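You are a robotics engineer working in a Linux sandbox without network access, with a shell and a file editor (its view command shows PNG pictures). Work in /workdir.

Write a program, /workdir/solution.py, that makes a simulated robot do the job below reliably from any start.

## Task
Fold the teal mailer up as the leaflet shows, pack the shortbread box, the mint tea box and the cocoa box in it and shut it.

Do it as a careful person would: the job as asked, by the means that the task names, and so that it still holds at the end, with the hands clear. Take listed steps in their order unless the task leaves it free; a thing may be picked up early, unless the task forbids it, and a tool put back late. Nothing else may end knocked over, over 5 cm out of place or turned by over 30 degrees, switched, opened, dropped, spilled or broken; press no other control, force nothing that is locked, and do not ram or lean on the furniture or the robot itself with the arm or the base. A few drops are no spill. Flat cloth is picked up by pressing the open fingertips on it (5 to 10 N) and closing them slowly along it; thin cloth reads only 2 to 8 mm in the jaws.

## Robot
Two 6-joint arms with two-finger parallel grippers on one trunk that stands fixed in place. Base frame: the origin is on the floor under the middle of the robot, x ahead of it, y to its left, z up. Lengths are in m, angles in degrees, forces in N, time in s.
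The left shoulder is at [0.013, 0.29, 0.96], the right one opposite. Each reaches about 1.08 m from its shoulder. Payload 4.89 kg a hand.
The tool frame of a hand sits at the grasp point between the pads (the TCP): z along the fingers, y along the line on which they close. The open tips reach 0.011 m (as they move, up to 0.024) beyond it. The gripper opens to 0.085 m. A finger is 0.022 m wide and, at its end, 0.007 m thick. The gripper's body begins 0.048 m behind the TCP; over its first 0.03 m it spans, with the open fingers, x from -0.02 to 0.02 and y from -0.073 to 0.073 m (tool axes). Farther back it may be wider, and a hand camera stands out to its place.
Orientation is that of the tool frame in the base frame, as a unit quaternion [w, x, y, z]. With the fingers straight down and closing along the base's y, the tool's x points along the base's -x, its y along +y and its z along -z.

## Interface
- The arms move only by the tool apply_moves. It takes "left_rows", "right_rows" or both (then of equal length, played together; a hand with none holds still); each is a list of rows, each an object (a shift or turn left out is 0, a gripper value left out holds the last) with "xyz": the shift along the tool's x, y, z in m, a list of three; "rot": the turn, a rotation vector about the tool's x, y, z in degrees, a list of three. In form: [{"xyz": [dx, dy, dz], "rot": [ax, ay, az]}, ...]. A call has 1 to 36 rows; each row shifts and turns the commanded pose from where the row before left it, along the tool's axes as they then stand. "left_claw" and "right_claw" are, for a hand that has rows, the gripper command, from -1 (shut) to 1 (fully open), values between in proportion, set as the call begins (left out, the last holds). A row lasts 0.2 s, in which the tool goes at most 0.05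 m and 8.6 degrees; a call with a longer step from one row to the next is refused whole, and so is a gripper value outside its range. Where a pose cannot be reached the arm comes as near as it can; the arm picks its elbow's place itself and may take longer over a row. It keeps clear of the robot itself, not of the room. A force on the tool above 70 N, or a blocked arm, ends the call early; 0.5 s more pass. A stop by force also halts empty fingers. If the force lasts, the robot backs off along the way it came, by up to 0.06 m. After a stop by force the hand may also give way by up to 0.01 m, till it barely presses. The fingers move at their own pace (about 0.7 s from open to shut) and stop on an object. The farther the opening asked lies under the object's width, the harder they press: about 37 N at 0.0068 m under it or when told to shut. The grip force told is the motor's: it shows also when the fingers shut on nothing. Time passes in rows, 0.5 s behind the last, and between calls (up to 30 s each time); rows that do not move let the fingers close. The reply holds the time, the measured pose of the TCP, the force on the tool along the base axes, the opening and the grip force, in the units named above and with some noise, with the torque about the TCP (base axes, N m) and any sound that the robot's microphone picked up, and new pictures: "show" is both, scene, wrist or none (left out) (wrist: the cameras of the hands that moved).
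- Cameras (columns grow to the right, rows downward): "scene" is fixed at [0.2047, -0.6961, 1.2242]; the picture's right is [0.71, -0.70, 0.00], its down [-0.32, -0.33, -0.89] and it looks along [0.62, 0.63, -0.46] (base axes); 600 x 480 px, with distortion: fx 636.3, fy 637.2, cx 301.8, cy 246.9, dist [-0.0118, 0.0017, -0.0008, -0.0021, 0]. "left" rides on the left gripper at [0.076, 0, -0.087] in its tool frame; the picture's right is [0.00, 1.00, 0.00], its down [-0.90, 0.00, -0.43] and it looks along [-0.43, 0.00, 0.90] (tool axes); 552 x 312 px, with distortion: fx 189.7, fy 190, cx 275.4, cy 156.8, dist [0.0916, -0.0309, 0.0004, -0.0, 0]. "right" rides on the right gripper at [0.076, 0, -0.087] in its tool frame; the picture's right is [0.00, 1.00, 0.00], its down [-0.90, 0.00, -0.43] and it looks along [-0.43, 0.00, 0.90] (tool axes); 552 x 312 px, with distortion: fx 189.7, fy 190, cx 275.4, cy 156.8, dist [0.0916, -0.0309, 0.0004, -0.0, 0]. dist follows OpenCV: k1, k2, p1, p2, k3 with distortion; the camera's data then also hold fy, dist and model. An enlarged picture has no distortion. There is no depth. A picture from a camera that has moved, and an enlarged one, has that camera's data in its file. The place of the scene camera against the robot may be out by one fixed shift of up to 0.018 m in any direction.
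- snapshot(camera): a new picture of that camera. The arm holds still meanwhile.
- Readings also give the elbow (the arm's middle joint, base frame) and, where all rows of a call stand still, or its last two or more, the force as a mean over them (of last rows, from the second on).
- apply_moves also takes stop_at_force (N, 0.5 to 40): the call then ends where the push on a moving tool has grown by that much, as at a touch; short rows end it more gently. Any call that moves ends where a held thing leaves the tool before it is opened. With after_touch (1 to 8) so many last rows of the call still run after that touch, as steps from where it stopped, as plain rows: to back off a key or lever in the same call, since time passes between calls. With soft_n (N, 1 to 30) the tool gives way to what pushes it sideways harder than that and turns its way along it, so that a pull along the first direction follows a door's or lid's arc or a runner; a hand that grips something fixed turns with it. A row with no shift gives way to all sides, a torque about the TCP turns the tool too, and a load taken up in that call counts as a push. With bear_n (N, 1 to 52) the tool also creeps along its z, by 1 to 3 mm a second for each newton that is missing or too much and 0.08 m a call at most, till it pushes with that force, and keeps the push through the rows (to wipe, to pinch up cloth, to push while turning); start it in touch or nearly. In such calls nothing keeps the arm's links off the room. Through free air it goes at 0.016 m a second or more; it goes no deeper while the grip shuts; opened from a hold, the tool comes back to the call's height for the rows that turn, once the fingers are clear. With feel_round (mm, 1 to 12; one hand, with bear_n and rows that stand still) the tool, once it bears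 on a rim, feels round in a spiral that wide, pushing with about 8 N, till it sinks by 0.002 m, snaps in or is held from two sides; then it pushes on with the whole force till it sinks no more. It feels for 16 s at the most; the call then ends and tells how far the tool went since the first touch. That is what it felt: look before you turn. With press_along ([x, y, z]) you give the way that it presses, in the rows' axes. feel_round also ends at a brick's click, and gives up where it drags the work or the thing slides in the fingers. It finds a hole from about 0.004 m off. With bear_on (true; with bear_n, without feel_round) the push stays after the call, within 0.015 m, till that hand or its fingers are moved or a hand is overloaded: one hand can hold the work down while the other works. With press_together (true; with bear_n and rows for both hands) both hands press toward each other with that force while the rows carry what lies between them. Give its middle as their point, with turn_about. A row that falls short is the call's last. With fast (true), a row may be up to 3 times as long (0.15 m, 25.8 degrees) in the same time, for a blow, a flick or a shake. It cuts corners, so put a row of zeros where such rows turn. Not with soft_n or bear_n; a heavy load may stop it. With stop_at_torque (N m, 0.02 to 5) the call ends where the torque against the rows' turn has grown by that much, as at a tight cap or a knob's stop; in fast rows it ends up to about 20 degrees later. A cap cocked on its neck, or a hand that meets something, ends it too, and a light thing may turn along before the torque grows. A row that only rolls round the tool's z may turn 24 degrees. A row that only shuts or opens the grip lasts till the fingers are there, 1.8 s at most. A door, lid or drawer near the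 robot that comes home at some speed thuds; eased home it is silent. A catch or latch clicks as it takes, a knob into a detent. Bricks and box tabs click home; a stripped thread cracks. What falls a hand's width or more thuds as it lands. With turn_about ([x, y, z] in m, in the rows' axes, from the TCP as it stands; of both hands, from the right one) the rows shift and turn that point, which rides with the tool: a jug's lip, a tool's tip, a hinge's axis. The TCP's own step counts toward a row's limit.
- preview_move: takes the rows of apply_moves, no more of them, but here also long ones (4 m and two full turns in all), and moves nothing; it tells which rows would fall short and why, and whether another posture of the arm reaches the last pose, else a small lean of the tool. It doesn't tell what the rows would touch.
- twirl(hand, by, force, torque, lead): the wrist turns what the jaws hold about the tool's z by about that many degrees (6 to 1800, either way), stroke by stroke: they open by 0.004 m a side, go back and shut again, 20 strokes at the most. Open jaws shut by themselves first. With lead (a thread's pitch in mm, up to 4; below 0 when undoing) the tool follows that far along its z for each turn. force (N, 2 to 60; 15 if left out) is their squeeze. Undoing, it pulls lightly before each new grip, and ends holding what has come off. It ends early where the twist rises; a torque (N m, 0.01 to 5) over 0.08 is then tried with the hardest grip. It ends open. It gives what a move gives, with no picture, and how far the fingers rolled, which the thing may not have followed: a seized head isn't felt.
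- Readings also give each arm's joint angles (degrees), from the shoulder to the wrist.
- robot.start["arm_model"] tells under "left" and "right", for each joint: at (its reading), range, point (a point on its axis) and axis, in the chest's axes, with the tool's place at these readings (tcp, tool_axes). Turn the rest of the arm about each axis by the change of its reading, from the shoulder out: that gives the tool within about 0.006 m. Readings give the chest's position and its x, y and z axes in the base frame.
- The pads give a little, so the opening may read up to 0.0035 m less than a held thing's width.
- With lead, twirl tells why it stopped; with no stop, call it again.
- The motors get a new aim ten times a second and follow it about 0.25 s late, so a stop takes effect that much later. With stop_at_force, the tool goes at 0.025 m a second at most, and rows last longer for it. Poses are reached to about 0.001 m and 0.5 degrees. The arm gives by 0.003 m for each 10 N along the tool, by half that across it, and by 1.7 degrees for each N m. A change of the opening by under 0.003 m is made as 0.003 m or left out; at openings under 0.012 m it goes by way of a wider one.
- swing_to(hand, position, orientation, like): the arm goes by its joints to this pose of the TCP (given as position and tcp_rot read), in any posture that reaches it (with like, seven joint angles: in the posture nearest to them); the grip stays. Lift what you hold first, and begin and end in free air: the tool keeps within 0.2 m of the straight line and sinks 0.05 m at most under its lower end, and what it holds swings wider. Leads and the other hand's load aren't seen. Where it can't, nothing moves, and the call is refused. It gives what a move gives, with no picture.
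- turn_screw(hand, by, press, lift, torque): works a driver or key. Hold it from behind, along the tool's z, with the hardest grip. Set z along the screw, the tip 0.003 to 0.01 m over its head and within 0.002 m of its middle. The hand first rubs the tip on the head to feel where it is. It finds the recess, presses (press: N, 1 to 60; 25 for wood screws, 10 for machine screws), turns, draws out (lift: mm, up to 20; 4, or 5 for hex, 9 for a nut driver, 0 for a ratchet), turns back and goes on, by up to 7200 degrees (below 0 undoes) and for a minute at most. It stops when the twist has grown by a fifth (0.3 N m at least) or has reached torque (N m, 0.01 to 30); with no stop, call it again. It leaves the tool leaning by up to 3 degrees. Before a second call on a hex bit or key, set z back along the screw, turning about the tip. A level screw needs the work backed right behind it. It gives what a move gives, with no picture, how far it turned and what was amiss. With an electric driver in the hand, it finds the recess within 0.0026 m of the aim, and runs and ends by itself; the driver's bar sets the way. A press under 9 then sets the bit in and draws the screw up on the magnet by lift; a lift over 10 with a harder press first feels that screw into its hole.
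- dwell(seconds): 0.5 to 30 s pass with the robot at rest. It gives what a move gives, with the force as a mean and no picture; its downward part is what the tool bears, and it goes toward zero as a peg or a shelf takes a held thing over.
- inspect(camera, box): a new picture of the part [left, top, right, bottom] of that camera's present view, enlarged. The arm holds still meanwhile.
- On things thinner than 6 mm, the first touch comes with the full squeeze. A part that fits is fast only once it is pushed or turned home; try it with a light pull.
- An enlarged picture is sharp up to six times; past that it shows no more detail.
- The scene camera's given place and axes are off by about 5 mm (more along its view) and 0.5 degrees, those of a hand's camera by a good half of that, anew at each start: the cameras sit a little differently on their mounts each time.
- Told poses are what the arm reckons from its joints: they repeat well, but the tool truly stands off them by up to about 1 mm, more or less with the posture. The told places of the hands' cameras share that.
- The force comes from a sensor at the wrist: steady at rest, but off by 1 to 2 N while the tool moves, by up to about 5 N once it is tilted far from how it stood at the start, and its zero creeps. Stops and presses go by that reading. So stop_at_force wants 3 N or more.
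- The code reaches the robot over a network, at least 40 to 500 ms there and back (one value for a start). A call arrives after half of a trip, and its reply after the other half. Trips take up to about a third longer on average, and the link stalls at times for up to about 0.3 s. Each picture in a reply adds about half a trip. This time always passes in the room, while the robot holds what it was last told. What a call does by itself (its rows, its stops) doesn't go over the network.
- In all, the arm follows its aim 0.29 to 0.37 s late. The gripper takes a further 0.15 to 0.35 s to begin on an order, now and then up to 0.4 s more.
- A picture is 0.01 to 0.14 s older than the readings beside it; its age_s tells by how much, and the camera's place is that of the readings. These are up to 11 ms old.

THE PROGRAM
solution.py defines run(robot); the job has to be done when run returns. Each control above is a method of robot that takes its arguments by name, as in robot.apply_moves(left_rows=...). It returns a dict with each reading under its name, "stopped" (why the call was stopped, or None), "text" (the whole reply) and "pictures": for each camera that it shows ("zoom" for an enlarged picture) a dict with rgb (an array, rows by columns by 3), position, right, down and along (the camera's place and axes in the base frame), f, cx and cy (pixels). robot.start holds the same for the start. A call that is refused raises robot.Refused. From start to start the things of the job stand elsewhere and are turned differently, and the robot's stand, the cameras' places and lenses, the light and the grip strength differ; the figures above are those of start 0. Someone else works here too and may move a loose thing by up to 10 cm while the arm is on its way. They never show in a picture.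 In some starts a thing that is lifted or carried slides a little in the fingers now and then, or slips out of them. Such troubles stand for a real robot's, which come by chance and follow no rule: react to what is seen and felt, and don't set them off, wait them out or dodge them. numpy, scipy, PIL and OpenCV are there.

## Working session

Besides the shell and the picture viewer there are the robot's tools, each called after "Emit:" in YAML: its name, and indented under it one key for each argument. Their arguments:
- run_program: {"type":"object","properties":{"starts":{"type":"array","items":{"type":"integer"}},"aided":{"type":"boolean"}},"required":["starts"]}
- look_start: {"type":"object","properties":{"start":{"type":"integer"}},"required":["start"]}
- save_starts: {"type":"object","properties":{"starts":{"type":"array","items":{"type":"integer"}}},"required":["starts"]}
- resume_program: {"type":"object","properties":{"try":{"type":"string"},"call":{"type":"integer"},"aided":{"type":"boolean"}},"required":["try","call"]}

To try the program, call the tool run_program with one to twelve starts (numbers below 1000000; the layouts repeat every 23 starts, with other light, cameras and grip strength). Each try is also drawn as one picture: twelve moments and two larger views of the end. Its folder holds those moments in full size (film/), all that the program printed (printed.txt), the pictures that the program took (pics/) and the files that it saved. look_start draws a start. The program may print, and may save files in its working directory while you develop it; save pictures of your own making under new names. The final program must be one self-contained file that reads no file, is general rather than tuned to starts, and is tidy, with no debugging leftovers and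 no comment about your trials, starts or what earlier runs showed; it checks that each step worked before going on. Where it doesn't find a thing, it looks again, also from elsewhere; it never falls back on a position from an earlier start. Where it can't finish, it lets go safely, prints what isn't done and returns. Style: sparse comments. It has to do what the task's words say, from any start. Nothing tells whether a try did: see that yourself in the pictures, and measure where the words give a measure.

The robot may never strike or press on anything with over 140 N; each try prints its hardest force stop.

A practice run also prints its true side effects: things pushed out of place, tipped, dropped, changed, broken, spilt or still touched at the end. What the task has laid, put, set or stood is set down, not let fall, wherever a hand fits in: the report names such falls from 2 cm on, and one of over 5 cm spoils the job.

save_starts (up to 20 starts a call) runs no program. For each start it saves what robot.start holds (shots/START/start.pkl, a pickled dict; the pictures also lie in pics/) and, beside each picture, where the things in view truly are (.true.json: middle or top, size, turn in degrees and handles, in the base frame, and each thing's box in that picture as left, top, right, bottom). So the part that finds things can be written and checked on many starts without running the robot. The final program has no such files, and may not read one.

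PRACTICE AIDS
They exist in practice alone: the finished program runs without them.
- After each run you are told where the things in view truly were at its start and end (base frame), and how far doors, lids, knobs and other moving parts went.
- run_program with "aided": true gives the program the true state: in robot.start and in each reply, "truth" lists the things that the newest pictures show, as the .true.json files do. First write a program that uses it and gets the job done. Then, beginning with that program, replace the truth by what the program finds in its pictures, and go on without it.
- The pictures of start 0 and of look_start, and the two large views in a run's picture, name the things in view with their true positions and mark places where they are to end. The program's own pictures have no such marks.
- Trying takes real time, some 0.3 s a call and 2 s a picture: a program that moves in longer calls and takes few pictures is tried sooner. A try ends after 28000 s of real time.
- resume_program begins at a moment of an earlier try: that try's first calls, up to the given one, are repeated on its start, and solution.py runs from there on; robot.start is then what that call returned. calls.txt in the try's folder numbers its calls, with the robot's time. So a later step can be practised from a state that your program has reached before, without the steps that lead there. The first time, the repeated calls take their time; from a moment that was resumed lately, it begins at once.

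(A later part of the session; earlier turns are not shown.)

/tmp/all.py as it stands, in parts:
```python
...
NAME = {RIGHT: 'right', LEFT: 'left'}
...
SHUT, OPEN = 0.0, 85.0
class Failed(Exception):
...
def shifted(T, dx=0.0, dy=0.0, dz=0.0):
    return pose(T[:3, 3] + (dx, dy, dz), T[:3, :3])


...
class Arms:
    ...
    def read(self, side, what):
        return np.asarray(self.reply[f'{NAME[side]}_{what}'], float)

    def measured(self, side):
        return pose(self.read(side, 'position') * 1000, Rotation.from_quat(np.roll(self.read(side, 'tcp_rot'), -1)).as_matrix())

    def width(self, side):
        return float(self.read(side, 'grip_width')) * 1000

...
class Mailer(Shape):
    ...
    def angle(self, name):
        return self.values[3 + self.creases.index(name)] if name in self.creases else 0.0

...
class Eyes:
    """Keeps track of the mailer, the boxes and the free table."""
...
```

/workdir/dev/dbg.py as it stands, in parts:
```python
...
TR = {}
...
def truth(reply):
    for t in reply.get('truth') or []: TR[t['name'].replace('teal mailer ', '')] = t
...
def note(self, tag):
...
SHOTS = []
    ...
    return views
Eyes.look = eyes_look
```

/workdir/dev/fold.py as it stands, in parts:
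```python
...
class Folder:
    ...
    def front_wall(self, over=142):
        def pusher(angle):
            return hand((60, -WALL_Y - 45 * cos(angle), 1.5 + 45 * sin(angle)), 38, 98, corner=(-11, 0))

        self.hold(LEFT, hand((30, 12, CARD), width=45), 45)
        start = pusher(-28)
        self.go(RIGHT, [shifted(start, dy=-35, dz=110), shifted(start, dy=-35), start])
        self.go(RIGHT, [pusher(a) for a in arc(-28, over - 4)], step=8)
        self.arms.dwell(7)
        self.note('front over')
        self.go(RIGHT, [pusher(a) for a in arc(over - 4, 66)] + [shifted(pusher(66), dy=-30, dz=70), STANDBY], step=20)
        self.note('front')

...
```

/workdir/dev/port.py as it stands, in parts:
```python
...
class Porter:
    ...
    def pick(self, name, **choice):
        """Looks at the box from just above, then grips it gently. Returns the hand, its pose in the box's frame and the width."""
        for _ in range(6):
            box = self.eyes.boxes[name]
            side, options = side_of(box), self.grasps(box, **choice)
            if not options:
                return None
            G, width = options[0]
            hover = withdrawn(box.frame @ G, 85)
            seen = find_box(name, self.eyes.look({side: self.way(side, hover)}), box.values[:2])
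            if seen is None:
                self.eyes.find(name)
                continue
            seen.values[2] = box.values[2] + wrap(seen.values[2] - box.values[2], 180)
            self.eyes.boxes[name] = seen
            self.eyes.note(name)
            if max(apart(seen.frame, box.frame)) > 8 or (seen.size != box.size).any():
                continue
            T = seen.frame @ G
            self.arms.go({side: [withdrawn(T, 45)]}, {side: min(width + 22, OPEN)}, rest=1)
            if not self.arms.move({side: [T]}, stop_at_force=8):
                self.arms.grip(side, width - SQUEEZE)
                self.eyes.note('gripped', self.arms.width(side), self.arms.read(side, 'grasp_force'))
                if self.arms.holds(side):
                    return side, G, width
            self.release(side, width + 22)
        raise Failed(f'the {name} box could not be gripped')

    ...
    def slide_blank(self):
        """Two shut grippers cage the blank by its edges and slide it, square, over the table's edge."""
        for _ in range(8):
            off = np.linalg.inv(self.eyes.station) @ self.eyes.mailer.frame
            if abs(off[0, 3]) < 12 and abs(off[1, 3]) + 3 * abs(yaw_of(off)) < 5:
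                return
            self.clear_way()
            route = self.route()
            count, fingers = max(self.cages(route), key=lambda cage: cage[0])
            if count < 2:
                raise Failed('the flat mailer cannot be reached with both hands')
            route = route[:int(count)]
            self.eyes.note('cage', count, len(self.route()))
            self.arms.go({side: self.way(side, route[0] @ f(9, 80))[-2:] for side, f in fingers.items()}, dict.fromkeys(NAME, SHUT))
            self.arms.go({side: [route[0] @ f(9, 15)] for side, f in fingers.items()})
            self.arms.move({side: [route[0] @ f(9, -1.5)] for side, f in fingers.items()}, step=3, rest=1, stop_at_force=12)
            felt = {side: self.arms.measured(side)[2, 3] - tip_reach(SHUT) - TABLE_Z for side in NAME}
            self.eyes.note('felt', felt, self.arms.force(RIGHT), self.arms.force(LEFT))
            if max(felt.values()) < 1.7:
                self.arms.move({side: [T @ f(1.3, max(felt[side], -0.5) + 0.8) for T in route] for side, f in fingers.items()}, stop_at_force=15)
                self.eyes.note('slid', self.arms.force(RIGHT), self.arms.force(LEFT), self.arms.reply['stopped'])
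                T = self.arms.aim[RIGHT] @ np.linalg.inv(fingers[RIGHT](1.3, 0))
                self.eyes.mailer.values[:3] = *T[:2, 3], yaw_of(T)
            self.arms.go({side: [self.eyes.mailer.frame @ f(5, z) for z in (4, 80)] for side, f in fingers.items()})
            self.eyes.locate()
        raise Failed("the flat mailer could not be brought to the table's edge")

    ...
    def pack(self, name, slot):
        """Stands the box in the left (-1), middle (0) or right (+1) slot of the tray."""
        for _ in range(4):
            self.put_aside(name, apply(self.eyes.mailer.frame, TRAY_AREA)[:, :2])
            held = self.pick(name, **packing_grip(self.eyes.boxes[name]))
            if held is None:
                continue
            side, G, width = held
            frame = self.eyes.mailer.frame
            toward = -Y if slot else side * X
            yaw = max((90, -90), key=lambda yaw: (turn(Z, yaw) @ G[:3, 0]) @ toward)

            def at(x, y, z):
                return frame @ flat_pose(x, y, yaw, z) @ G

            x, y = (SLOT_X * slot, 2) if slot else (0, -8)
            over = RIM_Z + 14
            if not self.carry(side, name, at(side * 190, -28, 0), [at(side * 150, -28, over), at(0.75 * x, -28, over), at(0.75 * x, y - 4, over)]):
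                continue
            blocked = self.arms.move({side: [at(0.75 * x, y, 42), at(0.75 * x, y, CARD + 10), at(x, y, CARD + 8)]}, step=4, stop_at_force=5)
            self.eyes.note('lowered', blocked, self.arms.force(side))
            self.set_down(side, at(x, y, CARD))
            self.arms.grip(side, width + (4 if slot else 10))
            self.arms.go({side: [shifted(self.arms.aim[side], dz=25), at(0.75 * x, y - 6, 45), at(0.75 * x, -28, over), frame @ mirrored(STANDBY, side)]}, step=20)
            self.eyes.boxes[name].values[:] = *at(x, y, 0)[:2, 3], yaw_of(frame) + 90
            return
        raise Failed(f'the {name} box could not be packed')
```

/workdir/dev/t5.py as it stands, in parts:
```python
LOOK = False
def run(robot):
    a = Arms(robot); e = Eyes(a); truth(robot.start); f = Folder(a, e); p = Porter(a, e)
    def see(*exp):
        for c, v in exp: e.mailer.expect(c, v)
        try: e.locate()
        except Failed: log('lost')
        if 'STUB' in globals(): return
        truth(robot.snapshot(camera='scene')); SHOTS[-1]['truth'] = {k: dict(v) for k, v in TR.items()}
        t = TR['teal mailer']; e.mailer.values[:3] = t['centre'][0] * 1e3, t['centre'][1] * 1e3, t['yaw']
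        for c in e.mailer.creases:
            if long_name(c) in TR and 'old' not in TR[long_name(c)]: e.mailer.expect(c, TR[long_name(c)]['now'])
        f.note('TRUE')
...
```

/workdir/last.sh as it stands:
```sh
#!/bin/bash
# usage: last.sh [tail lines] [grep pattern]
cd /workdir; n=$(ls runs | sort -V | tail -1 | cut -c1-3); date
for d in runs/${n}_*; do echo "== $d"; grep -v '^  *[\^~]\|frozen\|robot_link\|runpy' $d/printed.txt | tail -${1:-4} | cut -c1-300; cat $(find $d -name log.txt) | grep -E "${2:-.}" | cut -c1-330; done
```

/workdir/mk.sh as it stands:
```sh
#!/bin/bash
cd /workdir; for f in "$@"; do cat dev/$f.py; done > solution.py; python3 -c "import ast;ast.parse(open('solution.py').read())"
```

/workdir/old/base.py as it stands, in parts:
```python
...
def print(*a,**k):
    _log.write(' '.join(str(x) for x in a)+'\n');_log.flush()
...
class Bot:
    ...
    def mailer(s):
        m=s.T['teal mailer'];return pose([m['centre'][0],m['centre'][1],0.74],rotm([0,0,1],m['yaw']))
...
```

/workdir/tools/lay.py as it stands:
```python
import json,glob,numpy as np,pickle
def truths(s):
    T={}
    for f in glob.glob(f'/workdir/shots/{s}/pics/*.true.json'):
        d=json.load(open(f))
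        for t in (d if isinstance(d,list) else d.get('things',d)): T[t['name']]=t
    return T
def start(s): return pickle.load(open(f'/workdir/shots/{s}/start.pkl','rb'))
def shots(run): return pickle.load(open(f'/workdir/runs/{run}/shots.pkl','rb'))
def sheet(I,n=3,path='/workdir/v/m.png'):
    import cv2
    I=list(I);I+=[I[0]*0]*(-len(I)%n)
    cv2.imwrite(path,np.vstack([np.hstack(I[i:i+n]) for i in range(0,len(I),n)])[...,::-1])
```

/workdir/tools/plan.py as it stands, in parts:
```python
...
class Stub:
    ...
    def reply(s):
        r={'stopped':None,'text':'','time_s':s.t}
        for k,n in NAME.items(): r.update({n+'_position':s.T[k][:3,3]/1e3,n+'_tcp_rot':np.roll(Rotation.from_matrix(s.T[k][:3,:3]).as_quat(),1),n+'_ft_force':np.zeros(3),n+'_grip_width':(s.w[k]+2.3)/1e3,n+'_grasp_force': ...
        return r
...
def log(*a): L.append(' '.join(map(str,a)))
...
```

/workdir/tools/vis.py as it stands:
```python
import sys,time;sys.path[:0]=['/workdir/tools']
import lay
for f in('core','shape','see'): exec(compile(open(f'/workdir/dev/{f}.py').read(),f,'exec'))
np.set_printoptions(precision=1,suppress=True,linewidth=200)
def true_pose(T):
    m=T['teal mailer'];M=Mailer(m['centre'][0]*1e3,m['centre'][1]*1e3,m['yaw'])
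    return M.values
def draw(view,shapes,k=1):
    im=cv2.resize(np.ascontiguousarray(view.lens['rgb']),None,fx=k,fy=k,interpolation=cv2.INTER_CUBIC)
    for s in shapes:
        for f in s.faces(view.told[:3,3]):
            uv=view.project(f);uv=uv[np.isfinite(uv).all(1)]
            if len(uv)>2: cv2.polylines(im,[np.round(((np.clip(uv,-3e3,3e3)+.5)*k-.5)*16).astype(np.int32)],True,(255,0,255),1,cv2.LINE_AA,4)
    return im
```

```bash
cd /workdir; grep -A6 -B3 '647.2 gripped' runs/030_start0/log.txt | cut -c1-150 | grep -v TRUE; cat > /tmp/a.py <<'E'
exec(open('/workdir/tools/vis.py').read())
S=lay.shots('030_start0');print([(i,round(s['t'])) for i,s in enumerate(S) if s['name']=='left'])
I=[]
for t in(150,349,512):
  for s in [s for s in S if abs(s['t']-t)<1]:
    I+=[s['pic']['rgb']]
lay.sheet(I,2)
E
python3 /tmp/a.py
```

```text
lost
 640.2 shortbread  [737.51, -440.11, 26.26] h 30.0 q 0.99 err [-0.5, -1.1, 0.3]
 647.2 gripped     42.4 0.0
 658.2 shortbread  [666.48, -505.22, 27.07] h 30.0 q 1.0 err [1.5, -0.2, 0.1]
 661.8 shortbread  [665.55, -506.33, 27.35] h 30.0 q 0.99 err [0.5, -1.3, 0.3]
 668.3 gripped     44.4 7.0
 674.8 carried     44.4 7.1 [-0.9, 0.2, -0.2] None
 679.6 lowered     False [-0.5, -0.2, 0.0]
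 681.6 set down    0.2 44.4 7.3
[(1, 2), (3, 5), (5, 10), (7, 35), (9, 74), (11, 88), (13, 101), (15, 103), (17, 150), (19, 185), (21, 188), (23, 233), (25, 277), (27, 280), (29, 313), (31, 316), (33, 349), (35, 492), (37, 495), (39, 508), (41, 512), (43, 580), (45, 584), (47, 632), (49, 635), (53, 655), (55, 658), (58, 690), (60, 694), (61, 700), (63, 730), (66, 764), (68, 817), (70, 820)]
```

View /workdir/v/m.png

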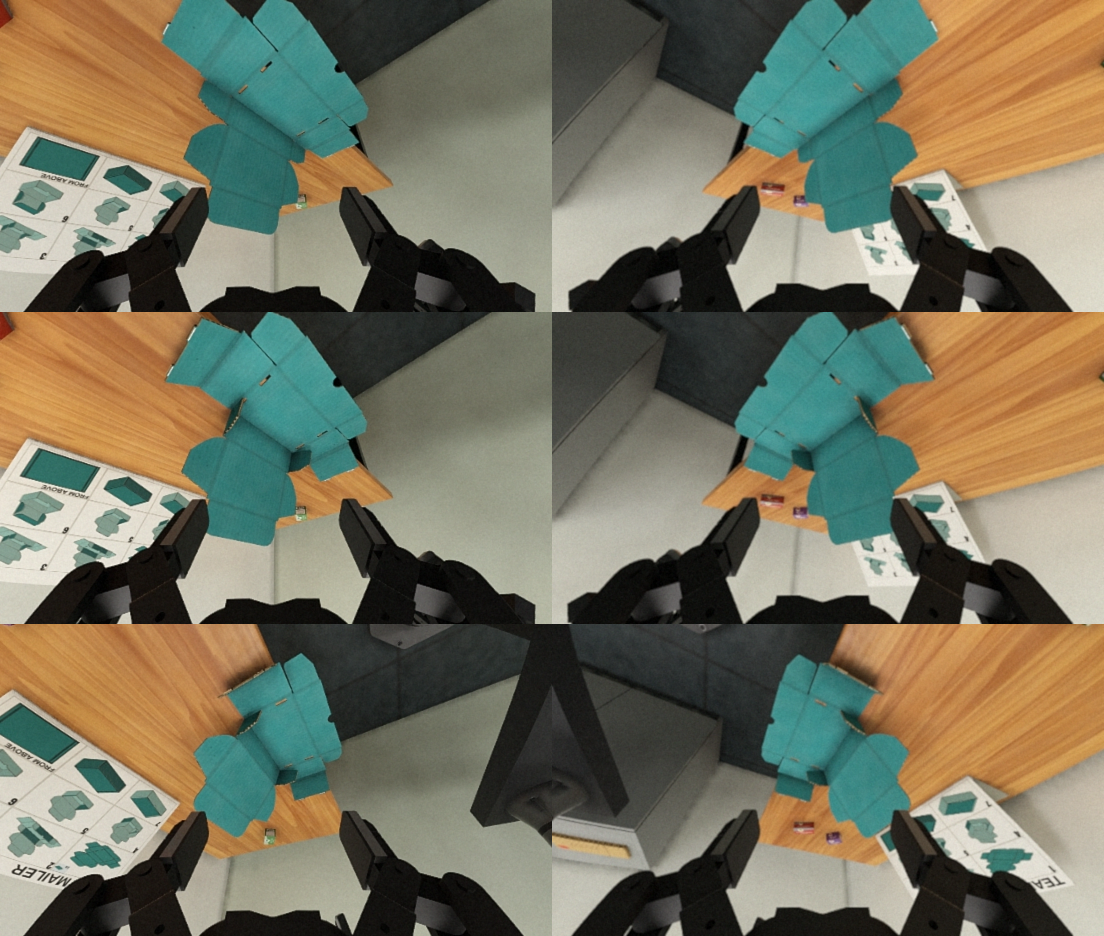

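```bash
cd /workdir; cat > tools/ed.py <<'E'
def sub(f,*pairs):
    f='/workdir/'+f;s=open(f).read()
    for a,b in pairs:
        assert a in s,(f,a); s=s.replace(a,b)
    open(f,'w').write(s)
E
python3 - <<'E'
import sys;sys.path[:0]=['/workdir/tools'];from ed import sub
sub('dev/fold.py',("[shifted(start, dy=-35, dz=110), shifted(start, dy=-35), start])","[shifted(start, dy=-35, dz=110), shifted(start, dy=-35), start], SHUT)"))
sub('dev/port.py',("f(9, -1.5)] for side, f in fingers.items()}, step=3, rest=1, stop_at_force=12)","f(9, -2.5)] for side, f in fingers.items()}, step=3, rest=1, stop_at_force=16)"),
("max(felt[side], -0.5) + 0.8)","max(felt[side], -1) - 0.5)"),
("                self.eyes.note('gripped'","                self.eyes.peek(side)\n                self.eyes.note('gripped'"),
("            blocked = self.arms.move","            self.eyes.peek(side)\n            blocked = self.arms.move"))
sub('dev/dbg.py',("Eyes.look = eyes_look","""Eyes.look = eyes_look
def eyes_peek(self, side):
    if 'STUB' in globals(): return
    r = self.arms.robot.snapshot(camera=NAME[side]); truth(r)
    SHOTS.append(dict(name=NAME[side], peek=1, T=self.arms.measured(side), w=self.arms.width(side), pic=r['pictures'][NAME[side]], t=self.arms.reply['time_s'], mount=self.mounts[side], truth={k: dict(v) for k, v in TR.items()}))
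Eyes.peek = eyes_peek"""))
sub('dev/t5.py',("    def see(*exp):\n","    def see(*exp):\n        if exp and LOST: raise Failed('lost twice')\n"),("except Failed: log('lost')","except Failed: log('lost'); LOST.extend([1] * (e.mailer.angle('outer') < 1 and exp != () and exp[0][0] in ('back', 'front') and len(exp) < 3))"),("LOOK = False","LOOK = False; LOST = []"))
E
python3 tools/plan.py core shape see eyes port fold shut dbg t5 starts=13,;./mk.sh core shape see eyes port fold shut dbg t5
```

```text
13 c s m cage50/74 cage26/26 s m c gap 73 y 529 robot 651 t 1.6
```

Emit:
run_program:
  starts: [13,3,5,9]
  aided: true

```text
start 13: the program ran to its end; ended at 571 s after 246 calls; force stops 0; side effects: none; picture: runs/031_start13/film.png
truly, at the start (base frame, m): teal mailer middle [0.84, -0.057, 0.741], turned 89.0 degrees; shortbread box middle [0.925, -0.351, 0.755], turned 73.0 degrees; teal mailer inside top [0.836, -0.057, 0.743], turned 89.0 degrees; mint tea box middle [1.001, 0.193, 0.758], turned -64.0 degrees; cocoa box middle [0.665, -0.282, 0.757], turned -165.0 degrees; teal mailer right lid wing middle [0.665, 0.05, 0.741], turned to 0.0 degrees (shut 90.0, open 0.0); teal mailer right back ear middle [0.755, 0.06, 0.741], turned to 0.0 degrees (shut 90.0, open 0.0); teal mailer tuck flap middle [0.581, -0.053, 0.741], turned to -0.0 degrees (shut 90.0, open 0.0); teal mailer lid middle [0.665, -0.054, 0.741], turned to -0.0 degrees (shut 90.0, open 0.0); teal mailer back wall middle [0.751, -0.056, 0.741], turned to -0.0 degrees (shut 90.0, open 0.0); teal mailer right wall top middle [0.843, 0.099, 0.741], turned to 0.0 degrees (shut 90.0, open 0.0); teal mailer left lid wing middle [0.662, -0.158, 0.741], turned to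 0.0 degrees (shut 90.0, open 0.0); teal mailer right inner wall middle [0.844, 0.131, 0.741], turned to 0.0 degrees (shut 90.0, open 0.0); teal mailer right outer wall middle [0.842, 0.066, 0.741], turned to -0.0 degrees (shut 90.0, open 0.0); teal mailer left back ear middle [0.751, -0.172, 0.741], turned to 0.0 degrees (shut 90.0, open 0.0); teal mailer right front ear middle [0.929, 0.057, 0.741], turned to -0.0 degrees (shut 90.0, open 0.0)
truly, at the end (base frame, m): teal mailer middle [0.348, -0.268, 0.087], turned -67.0 degrees; shortbread box middle [0.883, -0.46, 0.755], turned 73.0 degrees; teal mailer inside top [0.344, -0.269, 0.088], turned -67.0 degrees; mint tea box middle [0.885, 0.38, 0.758], turned -19.0 degrees; cocoa box middle [0.662, -0.46, 0.757], turned -166.0 degrees
truly, parts that move: teal mailer right lid wing turns from 90 (shut) to 0 (open) degrees: 0 at the start, 0 to 0.1 on the way, 0 at the end; teal mailer right back ear turns from 90 (shut) to 0 (open) degrees: 0 at the start, -4.2 to 143.3 on the way, 89.9 at the end; teal mailer tuck flap turns from 90 (shut) to 0 (open) degrees: -0 at the start, -1.3 to 1.8 on the way, 1.3 at the end; teal mailer lid turns from 90 (shut) to 0 (open) degrees: -0 at the start, -39.8 to 11.5 on the way, -16.9 at the end; teal mailer back wall turns from 90 (shut) to 0 (open) degrees: -0 at the start, -0.5 to 136.7 on the way, 81.8 at the end; teal mailer right wall top turns from 90 (shut) to 0 (open) degrees: 0 at the start, 0 to 77.5 on the way, 58.8 at the end; teal mailer left lid wing turns from 90 (shut) to 0 (open) degrees: 0 at the start, 0 to 39.3 on the way, 39.3 at the end; teal mailer right inner wall turns from 90 (shut) to 0 (open) degrees: 0 at the start, 0 to 121 on the way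, 120.7 at the end

start 3: the program ran to its end; ended at 435 s after 190 calls; force stops 1, the hardest at 95 N; side effects: tea mailer right side is still touched; tea mailer right roll is still touched; tea mailer right inner is still touched; tea mailer left inner is still touched; picture: runs/031_start3/film.png
truly, at the start (base frame, m): teal mailer middle [0.763, -0.088, 0.741], turned -95.0 degrees; shortbread box middle [0.899, -0.443, 0.755], turned -106.0 degrees; teal mailer inside top [0.767, -0.088, 0.743], turned -95.0 degrees; mint tea box middle [0.939, 0.235, 0.758], turned 176.0 degrees; cocoa box middle [1.045, -0.369, 0.757], turned 88.0 degrees; teal mailer right inner wall middle [0.748, -0.275, 0.741], turned to 0.0 degrees (shut 90.0, open 0.0); teal mailer right wall top middle [0.75, -0.243, 0.741], turned to 0.0 degrees (shut 90.0, open 0.0); teal mailer right front ear middle [0.667, -0.196, 0.741], turned to -0.0 degrees (shut 90.0, open 0.0); teal mailer right outer wall middle [0.753, -0.21, 0.741], turned to -0.0 degrees (shut 90.0, open 0.0); teal mailer right back ear middle [0.841, -0.21, 0.741], turned to 0.0 degrees (shut 90.0, open 0.0); teal mailer left front ear middle [0.686, 0.035, 0.741], turned to -0.0 degrees (shut 90.0, open 0.0); teal mailer left inner wall middle [0.779, 0.1, 0.741], turned to 0.0 degrees (shut 90.0, open 0.0); teal mailer left wall top middle [0.776, 0.068, 0.741], turned to 0.0 degrees (shut 90.0, open 0.0); teal mailer left outer wall middle [0.773, 0.035, 0.741], turned to -0.0 degrees (shut 90.0, open 0.0); teal mailer front wall middle [0.675, -0.08, 0.741], turned to 0.0 degrees (shut 90.0, open 0.0); teal mailer right lid wing middle [0.931, -0.206, 0.741], turned to 0.0 degrees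 (shut 90.0, open 0.0)
truly, at the end (base frame, m): teal mailer middle [0.634, -0.138, 0.803], turned -79.0 degrees; shortbread box middle [0.899, -0.443, 0.755], turned -106.0 degrees; teal mailer inside top [0.637, -0.136, 0.805], turned -79.0 degrees; mint tea box middle [0.932, 0.38, 0.758], turned 176.0 degrees; cocoa box middle [0.932, -0.579, 0.757], turned 89.0 degrees; teal mailer right wall top middle [0.638, -0.159, 0.902], turned to -57.1 degrees (shut 90.0, open 0.0); teal mailer right inner wall middle [0.632, -0.131, 0.912], turned to 78.9 degrees (shut 90.0, open 0.0); teal mailer right outer wall middle [0.643, -0.182, 0.882], turned to 103.9 degrees (shut 90.0, open 0.0); teal mailer right front ear middle [0.586, -0.179, 0.877], turned to 131.4 degrees (shut 90.0, open 0.0); teal mailer right back ear middle [0.694, -0.158, 0.878], turned to 128.9 degrees (shut 90.0, open 0.0); teal mailer left inner wall middle [0.602, 0.019, 0.76], turned to -5.1 degrees (shut 90.0, open 0.0); teal mailer left wall top middle [0.608, -0.008, 0.744], turned to 35.4 degrees (shut 90.0, open 0.0); teal mailer front wall middle [0.559, -0.135, 0.823], turned to 62.2 degrees (shut 90.0, open 0.0); teal mailer left back ear middle [0.664, -0.034, 0.769], turned to 80.6 degrees (shut 90.0, open 0.0); teal mailer left lid wing middle [0.735, 0.024, 0.803], turned to 0.0 degrees (shut 90.0, open 0.0); teal mailer back wall middle [0.702, -0.106, 0.823], turned to 60.8 degrees (shut 90.0, open 0.0)
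truly, parts that move: teal mailer right inner wall turns from 90 (shut) to 0 (open) degrees: 0 at the start, -5.7 to 81.9 on the way, 78.9 at the end; teal mailer right wall top turns from 90 (shut) to 0 (open) degrees: 0 at the start, -60.5 to 77.2 on the way, -57.1 at the end; teal mailer right front ear turns from 90 (shut) to 0 (open) degrees: -0 at the start, -0.5 to 145.8 on the way, 131.4 at the end; teal mailer right outer wall turns from 90 (shut) to 0 (open) degrees: -0 at the start, -0 to 104.2 on the way, 103.9 at the end; teal mailer right back ear turns from 90 (shut) to 0 (open) degrees: 0 at the start, -4.5 to 145.2 on the way, 128.9 at the end; teal mailer left front ear turns from 90 (shut) to 0 (open) degrees: -0 at the start, -0.5 to 145.9 on the way, 72.3 at the end; teal mailer left inner wall turns from 90 (shut) to 0 (open) degrees: 0 at the start, -5.1 to 10.6 on the way, -5.1 at the end; teal mailer left wall top turns from 90 (shut) to 0 (open) degrees: 0 at the start, 0 to 132.4 on the way, 35.4 at the end

start 5: the program ran to its end; ended at 505 s after 226 calls; force stops 0; side effects: tea mailer is still touched; picture: runs/031_start5/film.png
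truly, at the start (base frame, m): teal mailer middle [0.777, -0.161, 0.741], turned -2.0 degrees; shortbread box middle [0.935, -0.372, 0.755], turned -171.0 degrees; teal mailer inside top [0.777, -0.157, 0.743], turned -2.0 degrees; mint tea box middle [0.88, 0.201, 0.758], turned 144.0 degrees; cocoa box middle [0.797, -0.382, 0.757], turned -166.0 degrees; teal mailer left lid wing middle [0.679, 0.019, 0.741], turned to 0.0 degrees (shut 90.0, open 0.0); teal mailer left front ear middle [0.659, -0.245, 0.741], turned to -0.0 degrees (shut 90.0, open 0.0); teal mailer left back ear middle [0.664, -0.07, 0.741], turned to 0.0 degrees (shut 90.0, open 0.0); teal mailer tuck flap middle [0.785, 0.097, 0.741], turned to -0.0 degrees (shut 90.0, open 0.0); teal mailer lid middle [0.783, 0.014, 0.741], turned to -0.0 degrees (shut 90.0, open 0.0); teal mailer left inner wall middle [0.589, -0.155, 0.741], turned to -0.0 degrees (shut 90.0, open 0.0); teal mailer left wall top middle [0.621, -0.156, 0.741], turned to -0.0 degrees (shut 90.0, open 0.0); teal mailer left outer wall middle [0.654, -0.157, 0.741], turned to -0.0 degrees (shut 90.0, open 0.0)
truly, at the end (base frame, m): teal mailer middle [0.662, -0.038, 0.741], turned -89.0 degrees; shortbread box middle [0.889, -0.579, 0.755], turned -171.0 degrees; teal mailer inside top [0.666, -0.038, 0.743], turned -89.0 degrees; mint tea box middle [0.883, 0.379, 0.758], turned 144.0 degrees; cocoa box middle [0.803, -0.459, 0.757], turned -167.0 degrees; teal mailer front wall middle [0.598, -0.039, 0.77], turned to 79.4 degrees (shut 90.0, open 0.0); teal mailer left front ear middle [0.621, 0.06, 0.774], turned to 71.3 degrees (shut 90.0, open 0.0); teal mailer left back ear middle [0.704, 0.057, 0.777], turned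 to 81.4 degrees (shut 90.0, open 0.0); teal mailer back wall middle [0.731, -0.037, 0.769], turned to 70.6 degrees (shut 90.0, open 0.0); teal mailer left outer wall middle [0.66, 0.085, 0.741], turned to 0.0 degrees (shut 90.0, open 0.0); teal mailer right lid wing middle [0.778, -0.14, 0.844], turned to 0.1 degrees (shut 90.0, open 0.0); teal mailer lid middle [0.776, -0.036, 0.843], turned to -18.2 degrees (shut 90.0, open 0.0); teal mailer right front ear middle [0.625, -0.132, 0.774], turned to 82.0 degrees (shut 90.0, open 0.0); teal mailer right inner wall middle [0.664, -0.141, 0.804], turned to 65.1 degrees (shut 90.0, open 0.0); teal mailer left wall top middle [0.659, 0.116, 0.745], turned to 69.9 degrees (shut 90.0, open 0.0); teal mailer tuck flap middle [0.826, -0.035, 0.909], turned to 1.2 degrees (shut 90.0, open 0.0)
truly, parts that move: teal mailer left lid wing turns from 90 (shut) to 0 (open) degrees: 0 at the start, 0 to 0 on the way, 0 at the end; teal mailer left front ear turns from 90 (shut) to 0 (open) degrees: -0 at the start, -1.1 to 145.9 on the way, 71.3 at the end; teal mailer left back ear turns from 90 (shut) to 0 (open) degrees: 0 at the start, -2.5 to 144.3 on the way, 81.4 at the end; teal mailer tuck flap turns from 90 (shut) to 0 (open) degrees: -0 at the start, -0 to 1.9 on the way, 1.2 at the end; teal mailer lid turns from 90 (shut) to 0 (open) degrees: -0 at the start, -38.9 to 11.6 on the way, -18.2 at the end; teal mailer left inner wall turns from 90 (shut) to 0 (open) degrees: -0 at the start, -0 to 10.7 on the way, 0.6 at the end; teal mailer left wall top turns from 90 (shut) to 0 (open) degrees: -0 at the start, -0 to 131.8 on the way, 69.9 at the end; teal mailer left outer wall turns from 90 (shut) to 0 (open) degrees: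 -0 at the start, -1.8 to 10.2 on the way, 0 at the end

start 9: the program ran to its end; ended at 184 s after 103 calls; force stops 0; side effects: none; picture: runs/031_start9/film.png
truly, at the start (base frame, m): teal mailer middle [0.735, -0.183, 0.741], turned 107.0 degrees; shortbread box middle [0.722, -0.429, 0.755], turned 161.0 degrees; teal mailer inside top [0.732, -0.184, 0.743], turned 107.0 degrees; mint tea box middle [0.846, 0.077, 0.758], turned -36.0 degrees; cocoa box middle [0.951, -0.381, 0.757], turned 152.0 degrees; teal mailer left lid wing middle [0.597, -0.333, 0.741], turned to 0.0 degrees (shut 90.0, open 0.0); teal mailer left back ear middle [0.686, -0.319, 0.741], turned to 0.0 degrees (shut 90.0, open 0.0); teal mailer lid middle [0.568, -0.234, 0.741], turned to -0.0 degrees (shut 90.0, open 0.0); teal mailer tuck flap middle [0.488, -0.258, 0.741], turned to -0.0 degrees (shut 90.0, open 0.0); teal mailer back wall middle [0.651, -0.208, 0.741], turned to -0.0 degrees (shut 90.0, open 0.0); teal mailer left wall top middle [0.781, -0.332, 0.741], turned to 0.0 degrees (shut 90.0, open 0.0); teal mailer left outer wall middle [0.771, -0.3, 0.741], turned to -0.0 degrees (shut 90.0, open 0.0); teal mailer left inner wall middle [0.79, -0.363, 0.741], turned to 0.0 degrees (shut 90.0, open 0.0); teal mailer right inner wall middle [0.681, -0.002, 0.741], turned to 0.0 degrees (shut 90.0, open 0.0); teal mailer right lid wing middle [0.536, -0.135, 0.741], turned to 0.0 degrees (shut 90.0, open 0.0); teal mailer right wall top middle [0.69, -0.033, 0.741], turned to 0.0 degrees (shut 90.0, open 0.0)
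truly, at the end (base frame, m): teal mailer middle [0.708, -0.001, 0.742], turned 142.0 degrees; shortbread box middle [0.685, -0.46, 0.755], turned 162.0 degrees; teal mailer inside top [0.705, -0.004, 0.743], turned 142.0 degrees; mint tea box middle [0.843, 0.38, 0.758], turned -36.0 degrees; cocoa box middle [0.885, -0.459, 0.757], turned 152.0 degrees; teal mailer tuck flap middle [0.549, -0.206, 0.742], turned to 0.0 degrees (shut 90.0, open 0.0); teal mailer right inner wall middle [0.559, 0.114, 0.742], turned to 0.0 degrees (shut 90.0, open 0.0); teal mailer right wall top middle [0.585, 0.094, 0.742], turned to -0.0 degrees (shut 90.0, open 0.0); teal mailer right lid wing middle [0.518, -0.077, 0.742], turned to 0.0 degrees (shut 90.0, open 0.0); teal mailer lid middle [0.6, -0.14, 0.742], turned to -0.0 degrees (shut 90.0, open 0.0); teal mailer right outer wall middle [0.611, 0.074, 0.742], turned to 0.0 degrees (shut 90.0, open 0.0); teal mailer right back ear middle [0.563, 0.001, 0.742], turned to 0.0 degrees (shut 90.0, open 0.0); teal mailer right front ear middle [0.67, 0.139, 0.742], turned to 0.1 degrees (shut 90.0, open 0.0); teal mailer back wall middle [0.654, -0.071, 0.742], turned to 0.0 degrees (shut 90.0, open 0.0); teal mailer left lid wing middle [0.682, -0.204, 0.742], turned to 0.1 degrees (shut 90.0, open 0.0); teal mailer left back ear middle [0.746, -0.141, 0.742], turned to 0.0 degrees (shut 90.0, open 0.0)
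truly, parts that move: teal mailer left lid wing turns from 90 (shut) to 0 (open) degrees: 0 at the start, 0 to 0.1 on the way, 0.1 at the end; teal mailer left back ear turns from 90 (shut) to 0 (open) degrees: 0 at the start, 0 to 0 on the way, 0 at the end; teal mailer lid turns from 90 (shut) to 0 (open) degrees: -0 at the start, -0.3 to -0 on the way, -0 at the end; teal mailer tuck flap turns from 90 (shut) to 0 (open) degrees: -0 at the start, -0 to -0 on the way, 0 at the end; teal mailer back wall turns from 90 (shut) to 0 (open) degrees: -0 at the start, -0 to 0.2 on the way, 0 at the end; teal mailer left wall top turns from 90 (shut) to 0 (open) degrees: 0 at the start, 0 to 0 on the way, 0 at the end; teal mailer left outer wall turns from 90 (shut) to 0 (open) degrees: -0 at the start, -0 to -0 on the way, -0 at the end; teal mailer left inner wall turns from 90 (shut) to 0 (open) degrees: 0 at the start, 0 to 0 on the way, 0 at the end
```

```bash
cd /workdir; ./last.sh 3 'locate|lost|FAILED|PACKED|felt|lowered|Error' | sed -E -e 's/ \[[-0-9., ]*\] err/ err/' -e 's/ [a-z]+=[-0-9]+\/[-0-9]+\?//g' -e 's/ +/ /g' | awk '{k=$1$2; if(k!=p && l!="")print l; p=k; l=$0} END{print l}' | cut -c1-200 > /tmp/o.txt; grep -c . /tmp/o.txt; head -42 /tmp/o.txt; grep -E '==|FAILED|PACKED|lost' /tmp/o.txt
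```

```text
73
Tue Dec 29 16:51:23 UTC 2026
== runs/031_start13
 78.6 felt {1: 1.0, -1: -0.2} [-1.8, -1.1, 6.2] [-1.5, 1.2, 3.6]
 93.4 locate err [1.2, -0.7, 0.4] 0.96
 99.8 felt {1: 0.5, -1: -3.0} [-2.9, -0.7, 9.5] [0.0, 0.5, -1.5]
 106.6 locate err [1.4, 0.2, -0.1] 0.96
 113.2 felt {1: 0.7, -1: -2.4} [-1.1, -0.2, 4.7] [-0.7, 0.4, -0.9]
 119.4 locate err [1.4, -0.1, 0.5] 0.96
 126.5 felt {1: 0.4, -1: -2.3} [-1.8, -0.3, 7.5] [-0.4, 0.8, -0.2]
 145.6 locate err [1.5, -0.2, 0.2] 0.97
 152.2 felt {1: 0.5, -1: -1.7} [-1.7, -0.8, 7.0] [-0.2, 0.4, -0.3]
 168.2 locate err [0.9, -0.5, 0.2] 0.98
 174.9 felt {1: 0.6, -1: -2.2} [-1.5, -1.0, 7.5] [-0.3, 0.2, -0.7]
 180.9 locate err [1.4, -0.4, -0.2] 0.98
 183.0 locate err [1.4, -0.5, -0.2] 0.97
 230.3 locate err [1.4, -0.3, -0.1] l=3/1 0.96
 266.0 locate err [2.3, -0.9, 0.4] l=3/1 fw=75/80 0.94
 307.7 locate err [1.3, -1.3, 0.4] l=3/1 fw=78/76 rfe=83/84 rbe=80/80 0.85
 352.5 locate err [0.9, -0.8, 0.2] l=3/1 fw=68/77 rfe=84/84 rbe=79/80 lfe=83/82 lbe=83/83 0.92
 384.0 locate err [1.8, -1.0, 0.4] l=2/1 fw=69/77 rfe=84/84 rbe=79/80 lfe=82/82 lbe=83/83 0.82
 419.9 locate err [1.6, 0.1, 0.3] l=2/1 fw=69/77 rfe=84/84 rbe=78/80 lfe=81/82 lbe=83/83 0.86
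 566.0 locate err [368.8, 210.3, 9.9] 0.03
 569.1 locate err [120.1, 371.9, 10.1] 0.0
lost
FAILED the right hand cannot reach [ 268. -302. 767.] 8, 0.0, 106.2, 113.4, 70.3, -62.1]
== runs/031_start3
 56.9 felt {1: -0.1, -1: -0.2} [-1.7, -0.8, 7.2] [-0.7, 0.2, 4.0]
 67.6 locate err [0.1, -0.8, 0.3] 0.98
 74.0 felt {1: 0.1, -1: -1.9} [-2.0, -0.9, 6.5] [-0.7, -0.4, 0.2]
 79.6 locate err [-0.6, -0.8, -0.3] 0.98
 81.8 locate err [-0.6, -0.8, -0.2] 0.97
 127.3 locate err [-0.1, -0.9, -0.2] l=4/1 0.96
 161.8 locate err [-0.2, -0.4, 0.3] l=3/1 fw=77/79 0.96
 202.7 locate err [-0.2, -0.1, 0.4] l=3/1 fw=78/75 rfe=83/81 rbe=82/81 0.87
 244.2 locate err [-0.1, -0.1, 0.3] l=3/1 fw=67/76 rfe=81/81 rbe=82/81 lfe=83/81 lbe=83/82 0.93
 274.8 locate err [0.7, -0.8, 0.1] l=3/1 fw=70/76 rfe=81/81 rbe=82/81 lfe=81/81 lbe=83/81 lwt=41/40 0.95
 305.9 locate err [0.1, -1.0, 0.1] l=3/1 fw=70/76 rfe=81/81 rbe=82/81 lfe=81/81 lbe=83/81 0.96
FAILED stopped in row 6 (right hand): the force on the tool passed its limit at 95 N (the readings are from after the stop); the commanded pose is now the measured one -0.0001, 0.9599]
== runs/031_start5
 71.6 felt {1: -0.5, -1: -0.1} [-0.3, 0.2, 3.4] [-0.1, 1.0, 7.8]
 95.7 locate err [-0.3, -0.0, 0.4] 0.99
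 102.0 felt {1: -1.9, -1: -0.3} [0.6, 0.1, 0.6] [-0.8, 0.3, 8.2]
== runs/031_start13
lost
FAILED the right hand cannot reach [ 268. -302. 767.] 8, 0.0, 106.2, 113.4, 70.3, -62.1]
== runs/031_start3
FAILED stopped in row 6 (right hand): the force on the tool passed its limit at 95 N (the readings are from after the stop); the commanded pose is now the measured one -0.0001, 0.9599]
== runs/031_start5
lost
FAILED stopped in row 22 (right hand): the arm was blocked (forearm on something outside); the commanded pose is now the measured one ition: [-0.0004, 0.0001, 0.96]
== runs/031_start9
FAILED the flat mailer could not be brought to the table's edge 129.6, 147.0, 69.6, -38.5]
```

```bash
cd /workdir; for s in 13 3 5; do echo == $s; awk '/pinched/{p=1} p' runs/031_start$s/log.txt | head -${N:-22} | sed -E 's/off .*\| L/L/; s/ +/ /g' | cut -c1-150; grep TRUE runs/031_start$s/log.txt | sed -n '7p' | sed 's/| L.*//'; grep locate runs/031_start$s/log.txt | awk '$1<430' | tail -1 | cut -c1-70; done; grep -E 'slid|cage' runs/031_start9/log.txt | cut -c1-160 | head -8
```

```text
== 13
 425.8 pinched L [-0. -1. -0.] 85 R [-0. 1. 3.] 3 
 430.0 ears held L [-1. -2. -0.] 85 R [-2. -2. 22.] 4 
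 438.7 lid back L [-1. -3. 1.] 0 R [-3. -1. 24.] 3 
 440.6 lid L [-0. -1. -1.] 0 R [-2. -3. 24.] 3 
 449.5 lift over L [-1. -2. -1.] 0 R [-3. 2. 23.] 4 
 454.1 lift L [-1. -2. -0.] 0 R [-2. 2. 26.] 4 
 457.0 under L [ 0. -1. -1.] 50 R [-2. 1. 26.] 3 
 461.1 up L [-0. 0. -1.] 50 R [-1. 0. 24.] 3 
 464.2 topped L [-1. -0. -1.] 50 R [-1. 0. 24.] 3 
 472.4 low L [-0. 0. -1.] 24 R [-0. 0. 24.] 3 
 474.7 squeezed L [-0. -0. -1.] 3 R [-0. 0. 24.] 3 
 477.4 down L [ 2. -5. 21.] 8 R [-1. 2. 23.] 3 
 480.6 held L [-2. -8. 19.] 3 R [ 1. 2. 26.] 3 
 495.5 lift over L [-2. -3. 21.] 3 R [1. 1. 3.] 0 
 499.2 lift L [-1. -2. 20.] 3 R [-1. 1. 4.] 0 
 502.1 under L [ 0. -2. 19.] 3 R [0. 1. 1.] 50 
 506.2 up L [-1. -2. 20.] 3 R [ 2. -1. 1.] 50 
 510.3 topped L [-1. -3. 21.] 3 R [-0. -0. 5.] 52 
 518.7 low L [ 4. 1. 19.] 4 R [-15. 1. 8.] 63 
 521.1 squeezed L [ 6. -1. 19.] 5 R [-16. -0. 9.] 61 
 526.2 down L [ 5. -1. 20.] 6 R [-4. 0. 4.] 66 stopped in row 4 (right hand): the held thing left the tool; the commanded pose is now the measured one
 529.4 held L [ 5. -0. 19.] 6 R [ 0. -3. 16.] 68 
 419.9 TRUE        off [0. 0.] 0.0 tilt 0 | fw=77 lbe=83 lfe=82 rbe=80 rfe=84 
 419.9 locate      [605.6, -39.9, -89.7] err [1.6, 0.1, 0.3] bw=74/-0?
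== 3
 311.8 pinched L [-0. 0. 0.] 85 R [ 1. -0. 2.] 3 
 315.8 ears held L [-0. 0. 0.] 85 R [-0. -3. 21.] 3 
 324.3 lid back L [-1. -3. 3.] 0 R [-2. -1. 23.] 4 
 326.3 lid L [-1. -2. 1.] 0 R [-1. -3. 26.] 3 
 334.9 lift over L [-1. -1. 1.] 0 R [-1. 0. 25.] 3 
 338.5 lift L [-1. -1. 0.] 0 R [-0. 0. 25.] 3 
 341.3 under L [1. 2. 0.] 50 R [-1. 0. 23.] 3 
 345.4 up L [-1. 2. 1.] 50 R [ 0. -1. 24.] 3 
 348.6 topped L [-0. 0. 0.] 50 R [-0. 0. 25.] 3 
 356.6 low L [ 0. -0. 0.] 24 R [ 1. -1. 26.] 3 
 358.8 squeezed L [-3. -1. 0.] 3 R [ 2. -1. 27.] 3 
 361.4 down L [ 4. -3. 20.] 7 R [-2. 1. 23.] 3 
 364.4 held L [-4. -5. 18.] 3 R [ 1. 0. 23.] 3 
 382.7 lift over L [-1. -1. 18.] 3 R [ 1. -1. 1.] 0 
 386.5 lift L [-1. -4. 22.] 3 R [ 1. -1. 1.] 0 
 389.4 under L [-2. -3. 20.] 3 R [ 0. -2. 1.] 50 
 393.4 up L [-2. -1. 19.] 3 R [ 4. -6. 12.] 54 
 396.4 topped L [ 1. -0. 20.] 3 R [ 2. -1. 8.] 52 
 404.4 low L [ 1. -0. 20.] 3 R [ 2. -0. 8.] 72 
 406.6 squeezed L [ 0. -1. 20.] 3 R [3. 0. 8.] 68 
 410.0 down L [ 1. -0. 20.] 3 R [ 3. 0. 14.] 69 
 413.1 held L [ 1. 0. 20.] 3 R [ 2. -3. 19.] 69 
 305.9 TRUE        off [0. 0.] 0.0 tilt 0 | fw=76 lbe=81 lfe=81 lwt?40 rbe=81 rfe=81 
 305.9 locate      [652.1, -39.0, -89.9] err [0.1, -1.0, 0.1] bw=72/-0
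== 5
 339.5 pinched L [-0. 0. 1.] 85 R [-0. -0. 0.] 3 
 343.7 ears held L [-0. 0. 1.] 85 R [-3. -3. 20.] 3 
 352.9 lid back L [ 1. -1. 3.] 0 R [-4. -2. 26.] 4 
 354.8 lid L [ 1. -0. 2.] 0 R [-2. -2. 25.] 3 
 363.3 lift over L [ 1. -0. 1.] 0 R [-3. -0. 23.] 4 
 366.9 lift L [1. 0. 2.] 0 R [-2. -0. 26.] 3 
 369.8 under L [ 0. 2. -1.] 50 R [-2. -0. 23.] 3 
 373.8 up L [-1. 2. 1.] 50 R [-2. -1. 24.] 3 
 376.8 topped L [1. 2. 1.] 50 R [-2. -1. 26.] 3 
 383.9 low L [0. 1. 0.] 24 R [-1. -0. 24.] 3 
 386.1 squeezed L [-2. 1. 1.] 3 R [-0. -1. 24.] 3 
 388.8 down L [ 2. -5. 21.] 7 R [-1. 1. 23.] 3 
 391.8 held L [-3. -4. 18.] 3 R [-2. 2. 23.] 3 
 409.3 lift over L [-2. -3. 21.] 3 R [ 1. -0. -3.] 0 
 413.8 lift L [-1. -2. 20.] 3 R [-1. 0. -2.] 0 
 416.6 under L [-0. -2. 20.] 3 R [-0. 1. -2.] 50 
 420.8 up L [-0. -2. 20.] 3 R [ 1. 0. -2.] 50 
 423.8 topped L [-1. -2. 22.] 3 R [ 2. -0. 3.] 51 
 432.2 low L [-1. -1. 21.] 3 R [4. 1. 2.] 24 
 434.4 squeezed L [-2. -0. 21.] 3 R [5. 0. 2.] 9 
 437.1 down L [-2. 1. 20.] 3 R [-2. -7. 27.] 14 
 440.7 held L [-2. 0. 21.] 3 R [ 6. -2. 17.] 9 
 333.9 TRUE        off [-0.  0.] -0.0 tilt 0 | fw=76 lbe=82 lfe=81 lwt?40 rbe=81 rfe=82 
 333.9 locate      [602.6, -41.0, -89.3] err [-0.4, -0.0, -0.3] bw=71/
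  66.1 cage        49.25 73
  84.0 slid        [0.5, -0.3, 1.0] [-0.6, -0.5, -0.4] stopped in row 22 (right hand): the force on the tool changed by as much as was asked; the commanded pose
  87.8 cage        31.25 55
  96.2 slid        [-0.3, -0.6, 3.3] [-2.1, 0.6, 3.8] stopped in row 4 (right hand): the force on the tool changed by as much as was asked; the commanded pose n
 100.0 cage        30.25 55
 108.1 slid        [0.1, -1.6, 3.2] [-1.6, -1.5, 3.4] stopped in row 3 (right hand): the force on the tool changed by as much as was asked; the commanded pose n
 111.9 cage        30.25 55
 121.1 slid        [-0.8, -0.1, -0.3] [-0.2, 0.2, -0.2] stopped in row 6 (right hand): the force on the tool changed by as much as was asked; the commanded pose
```

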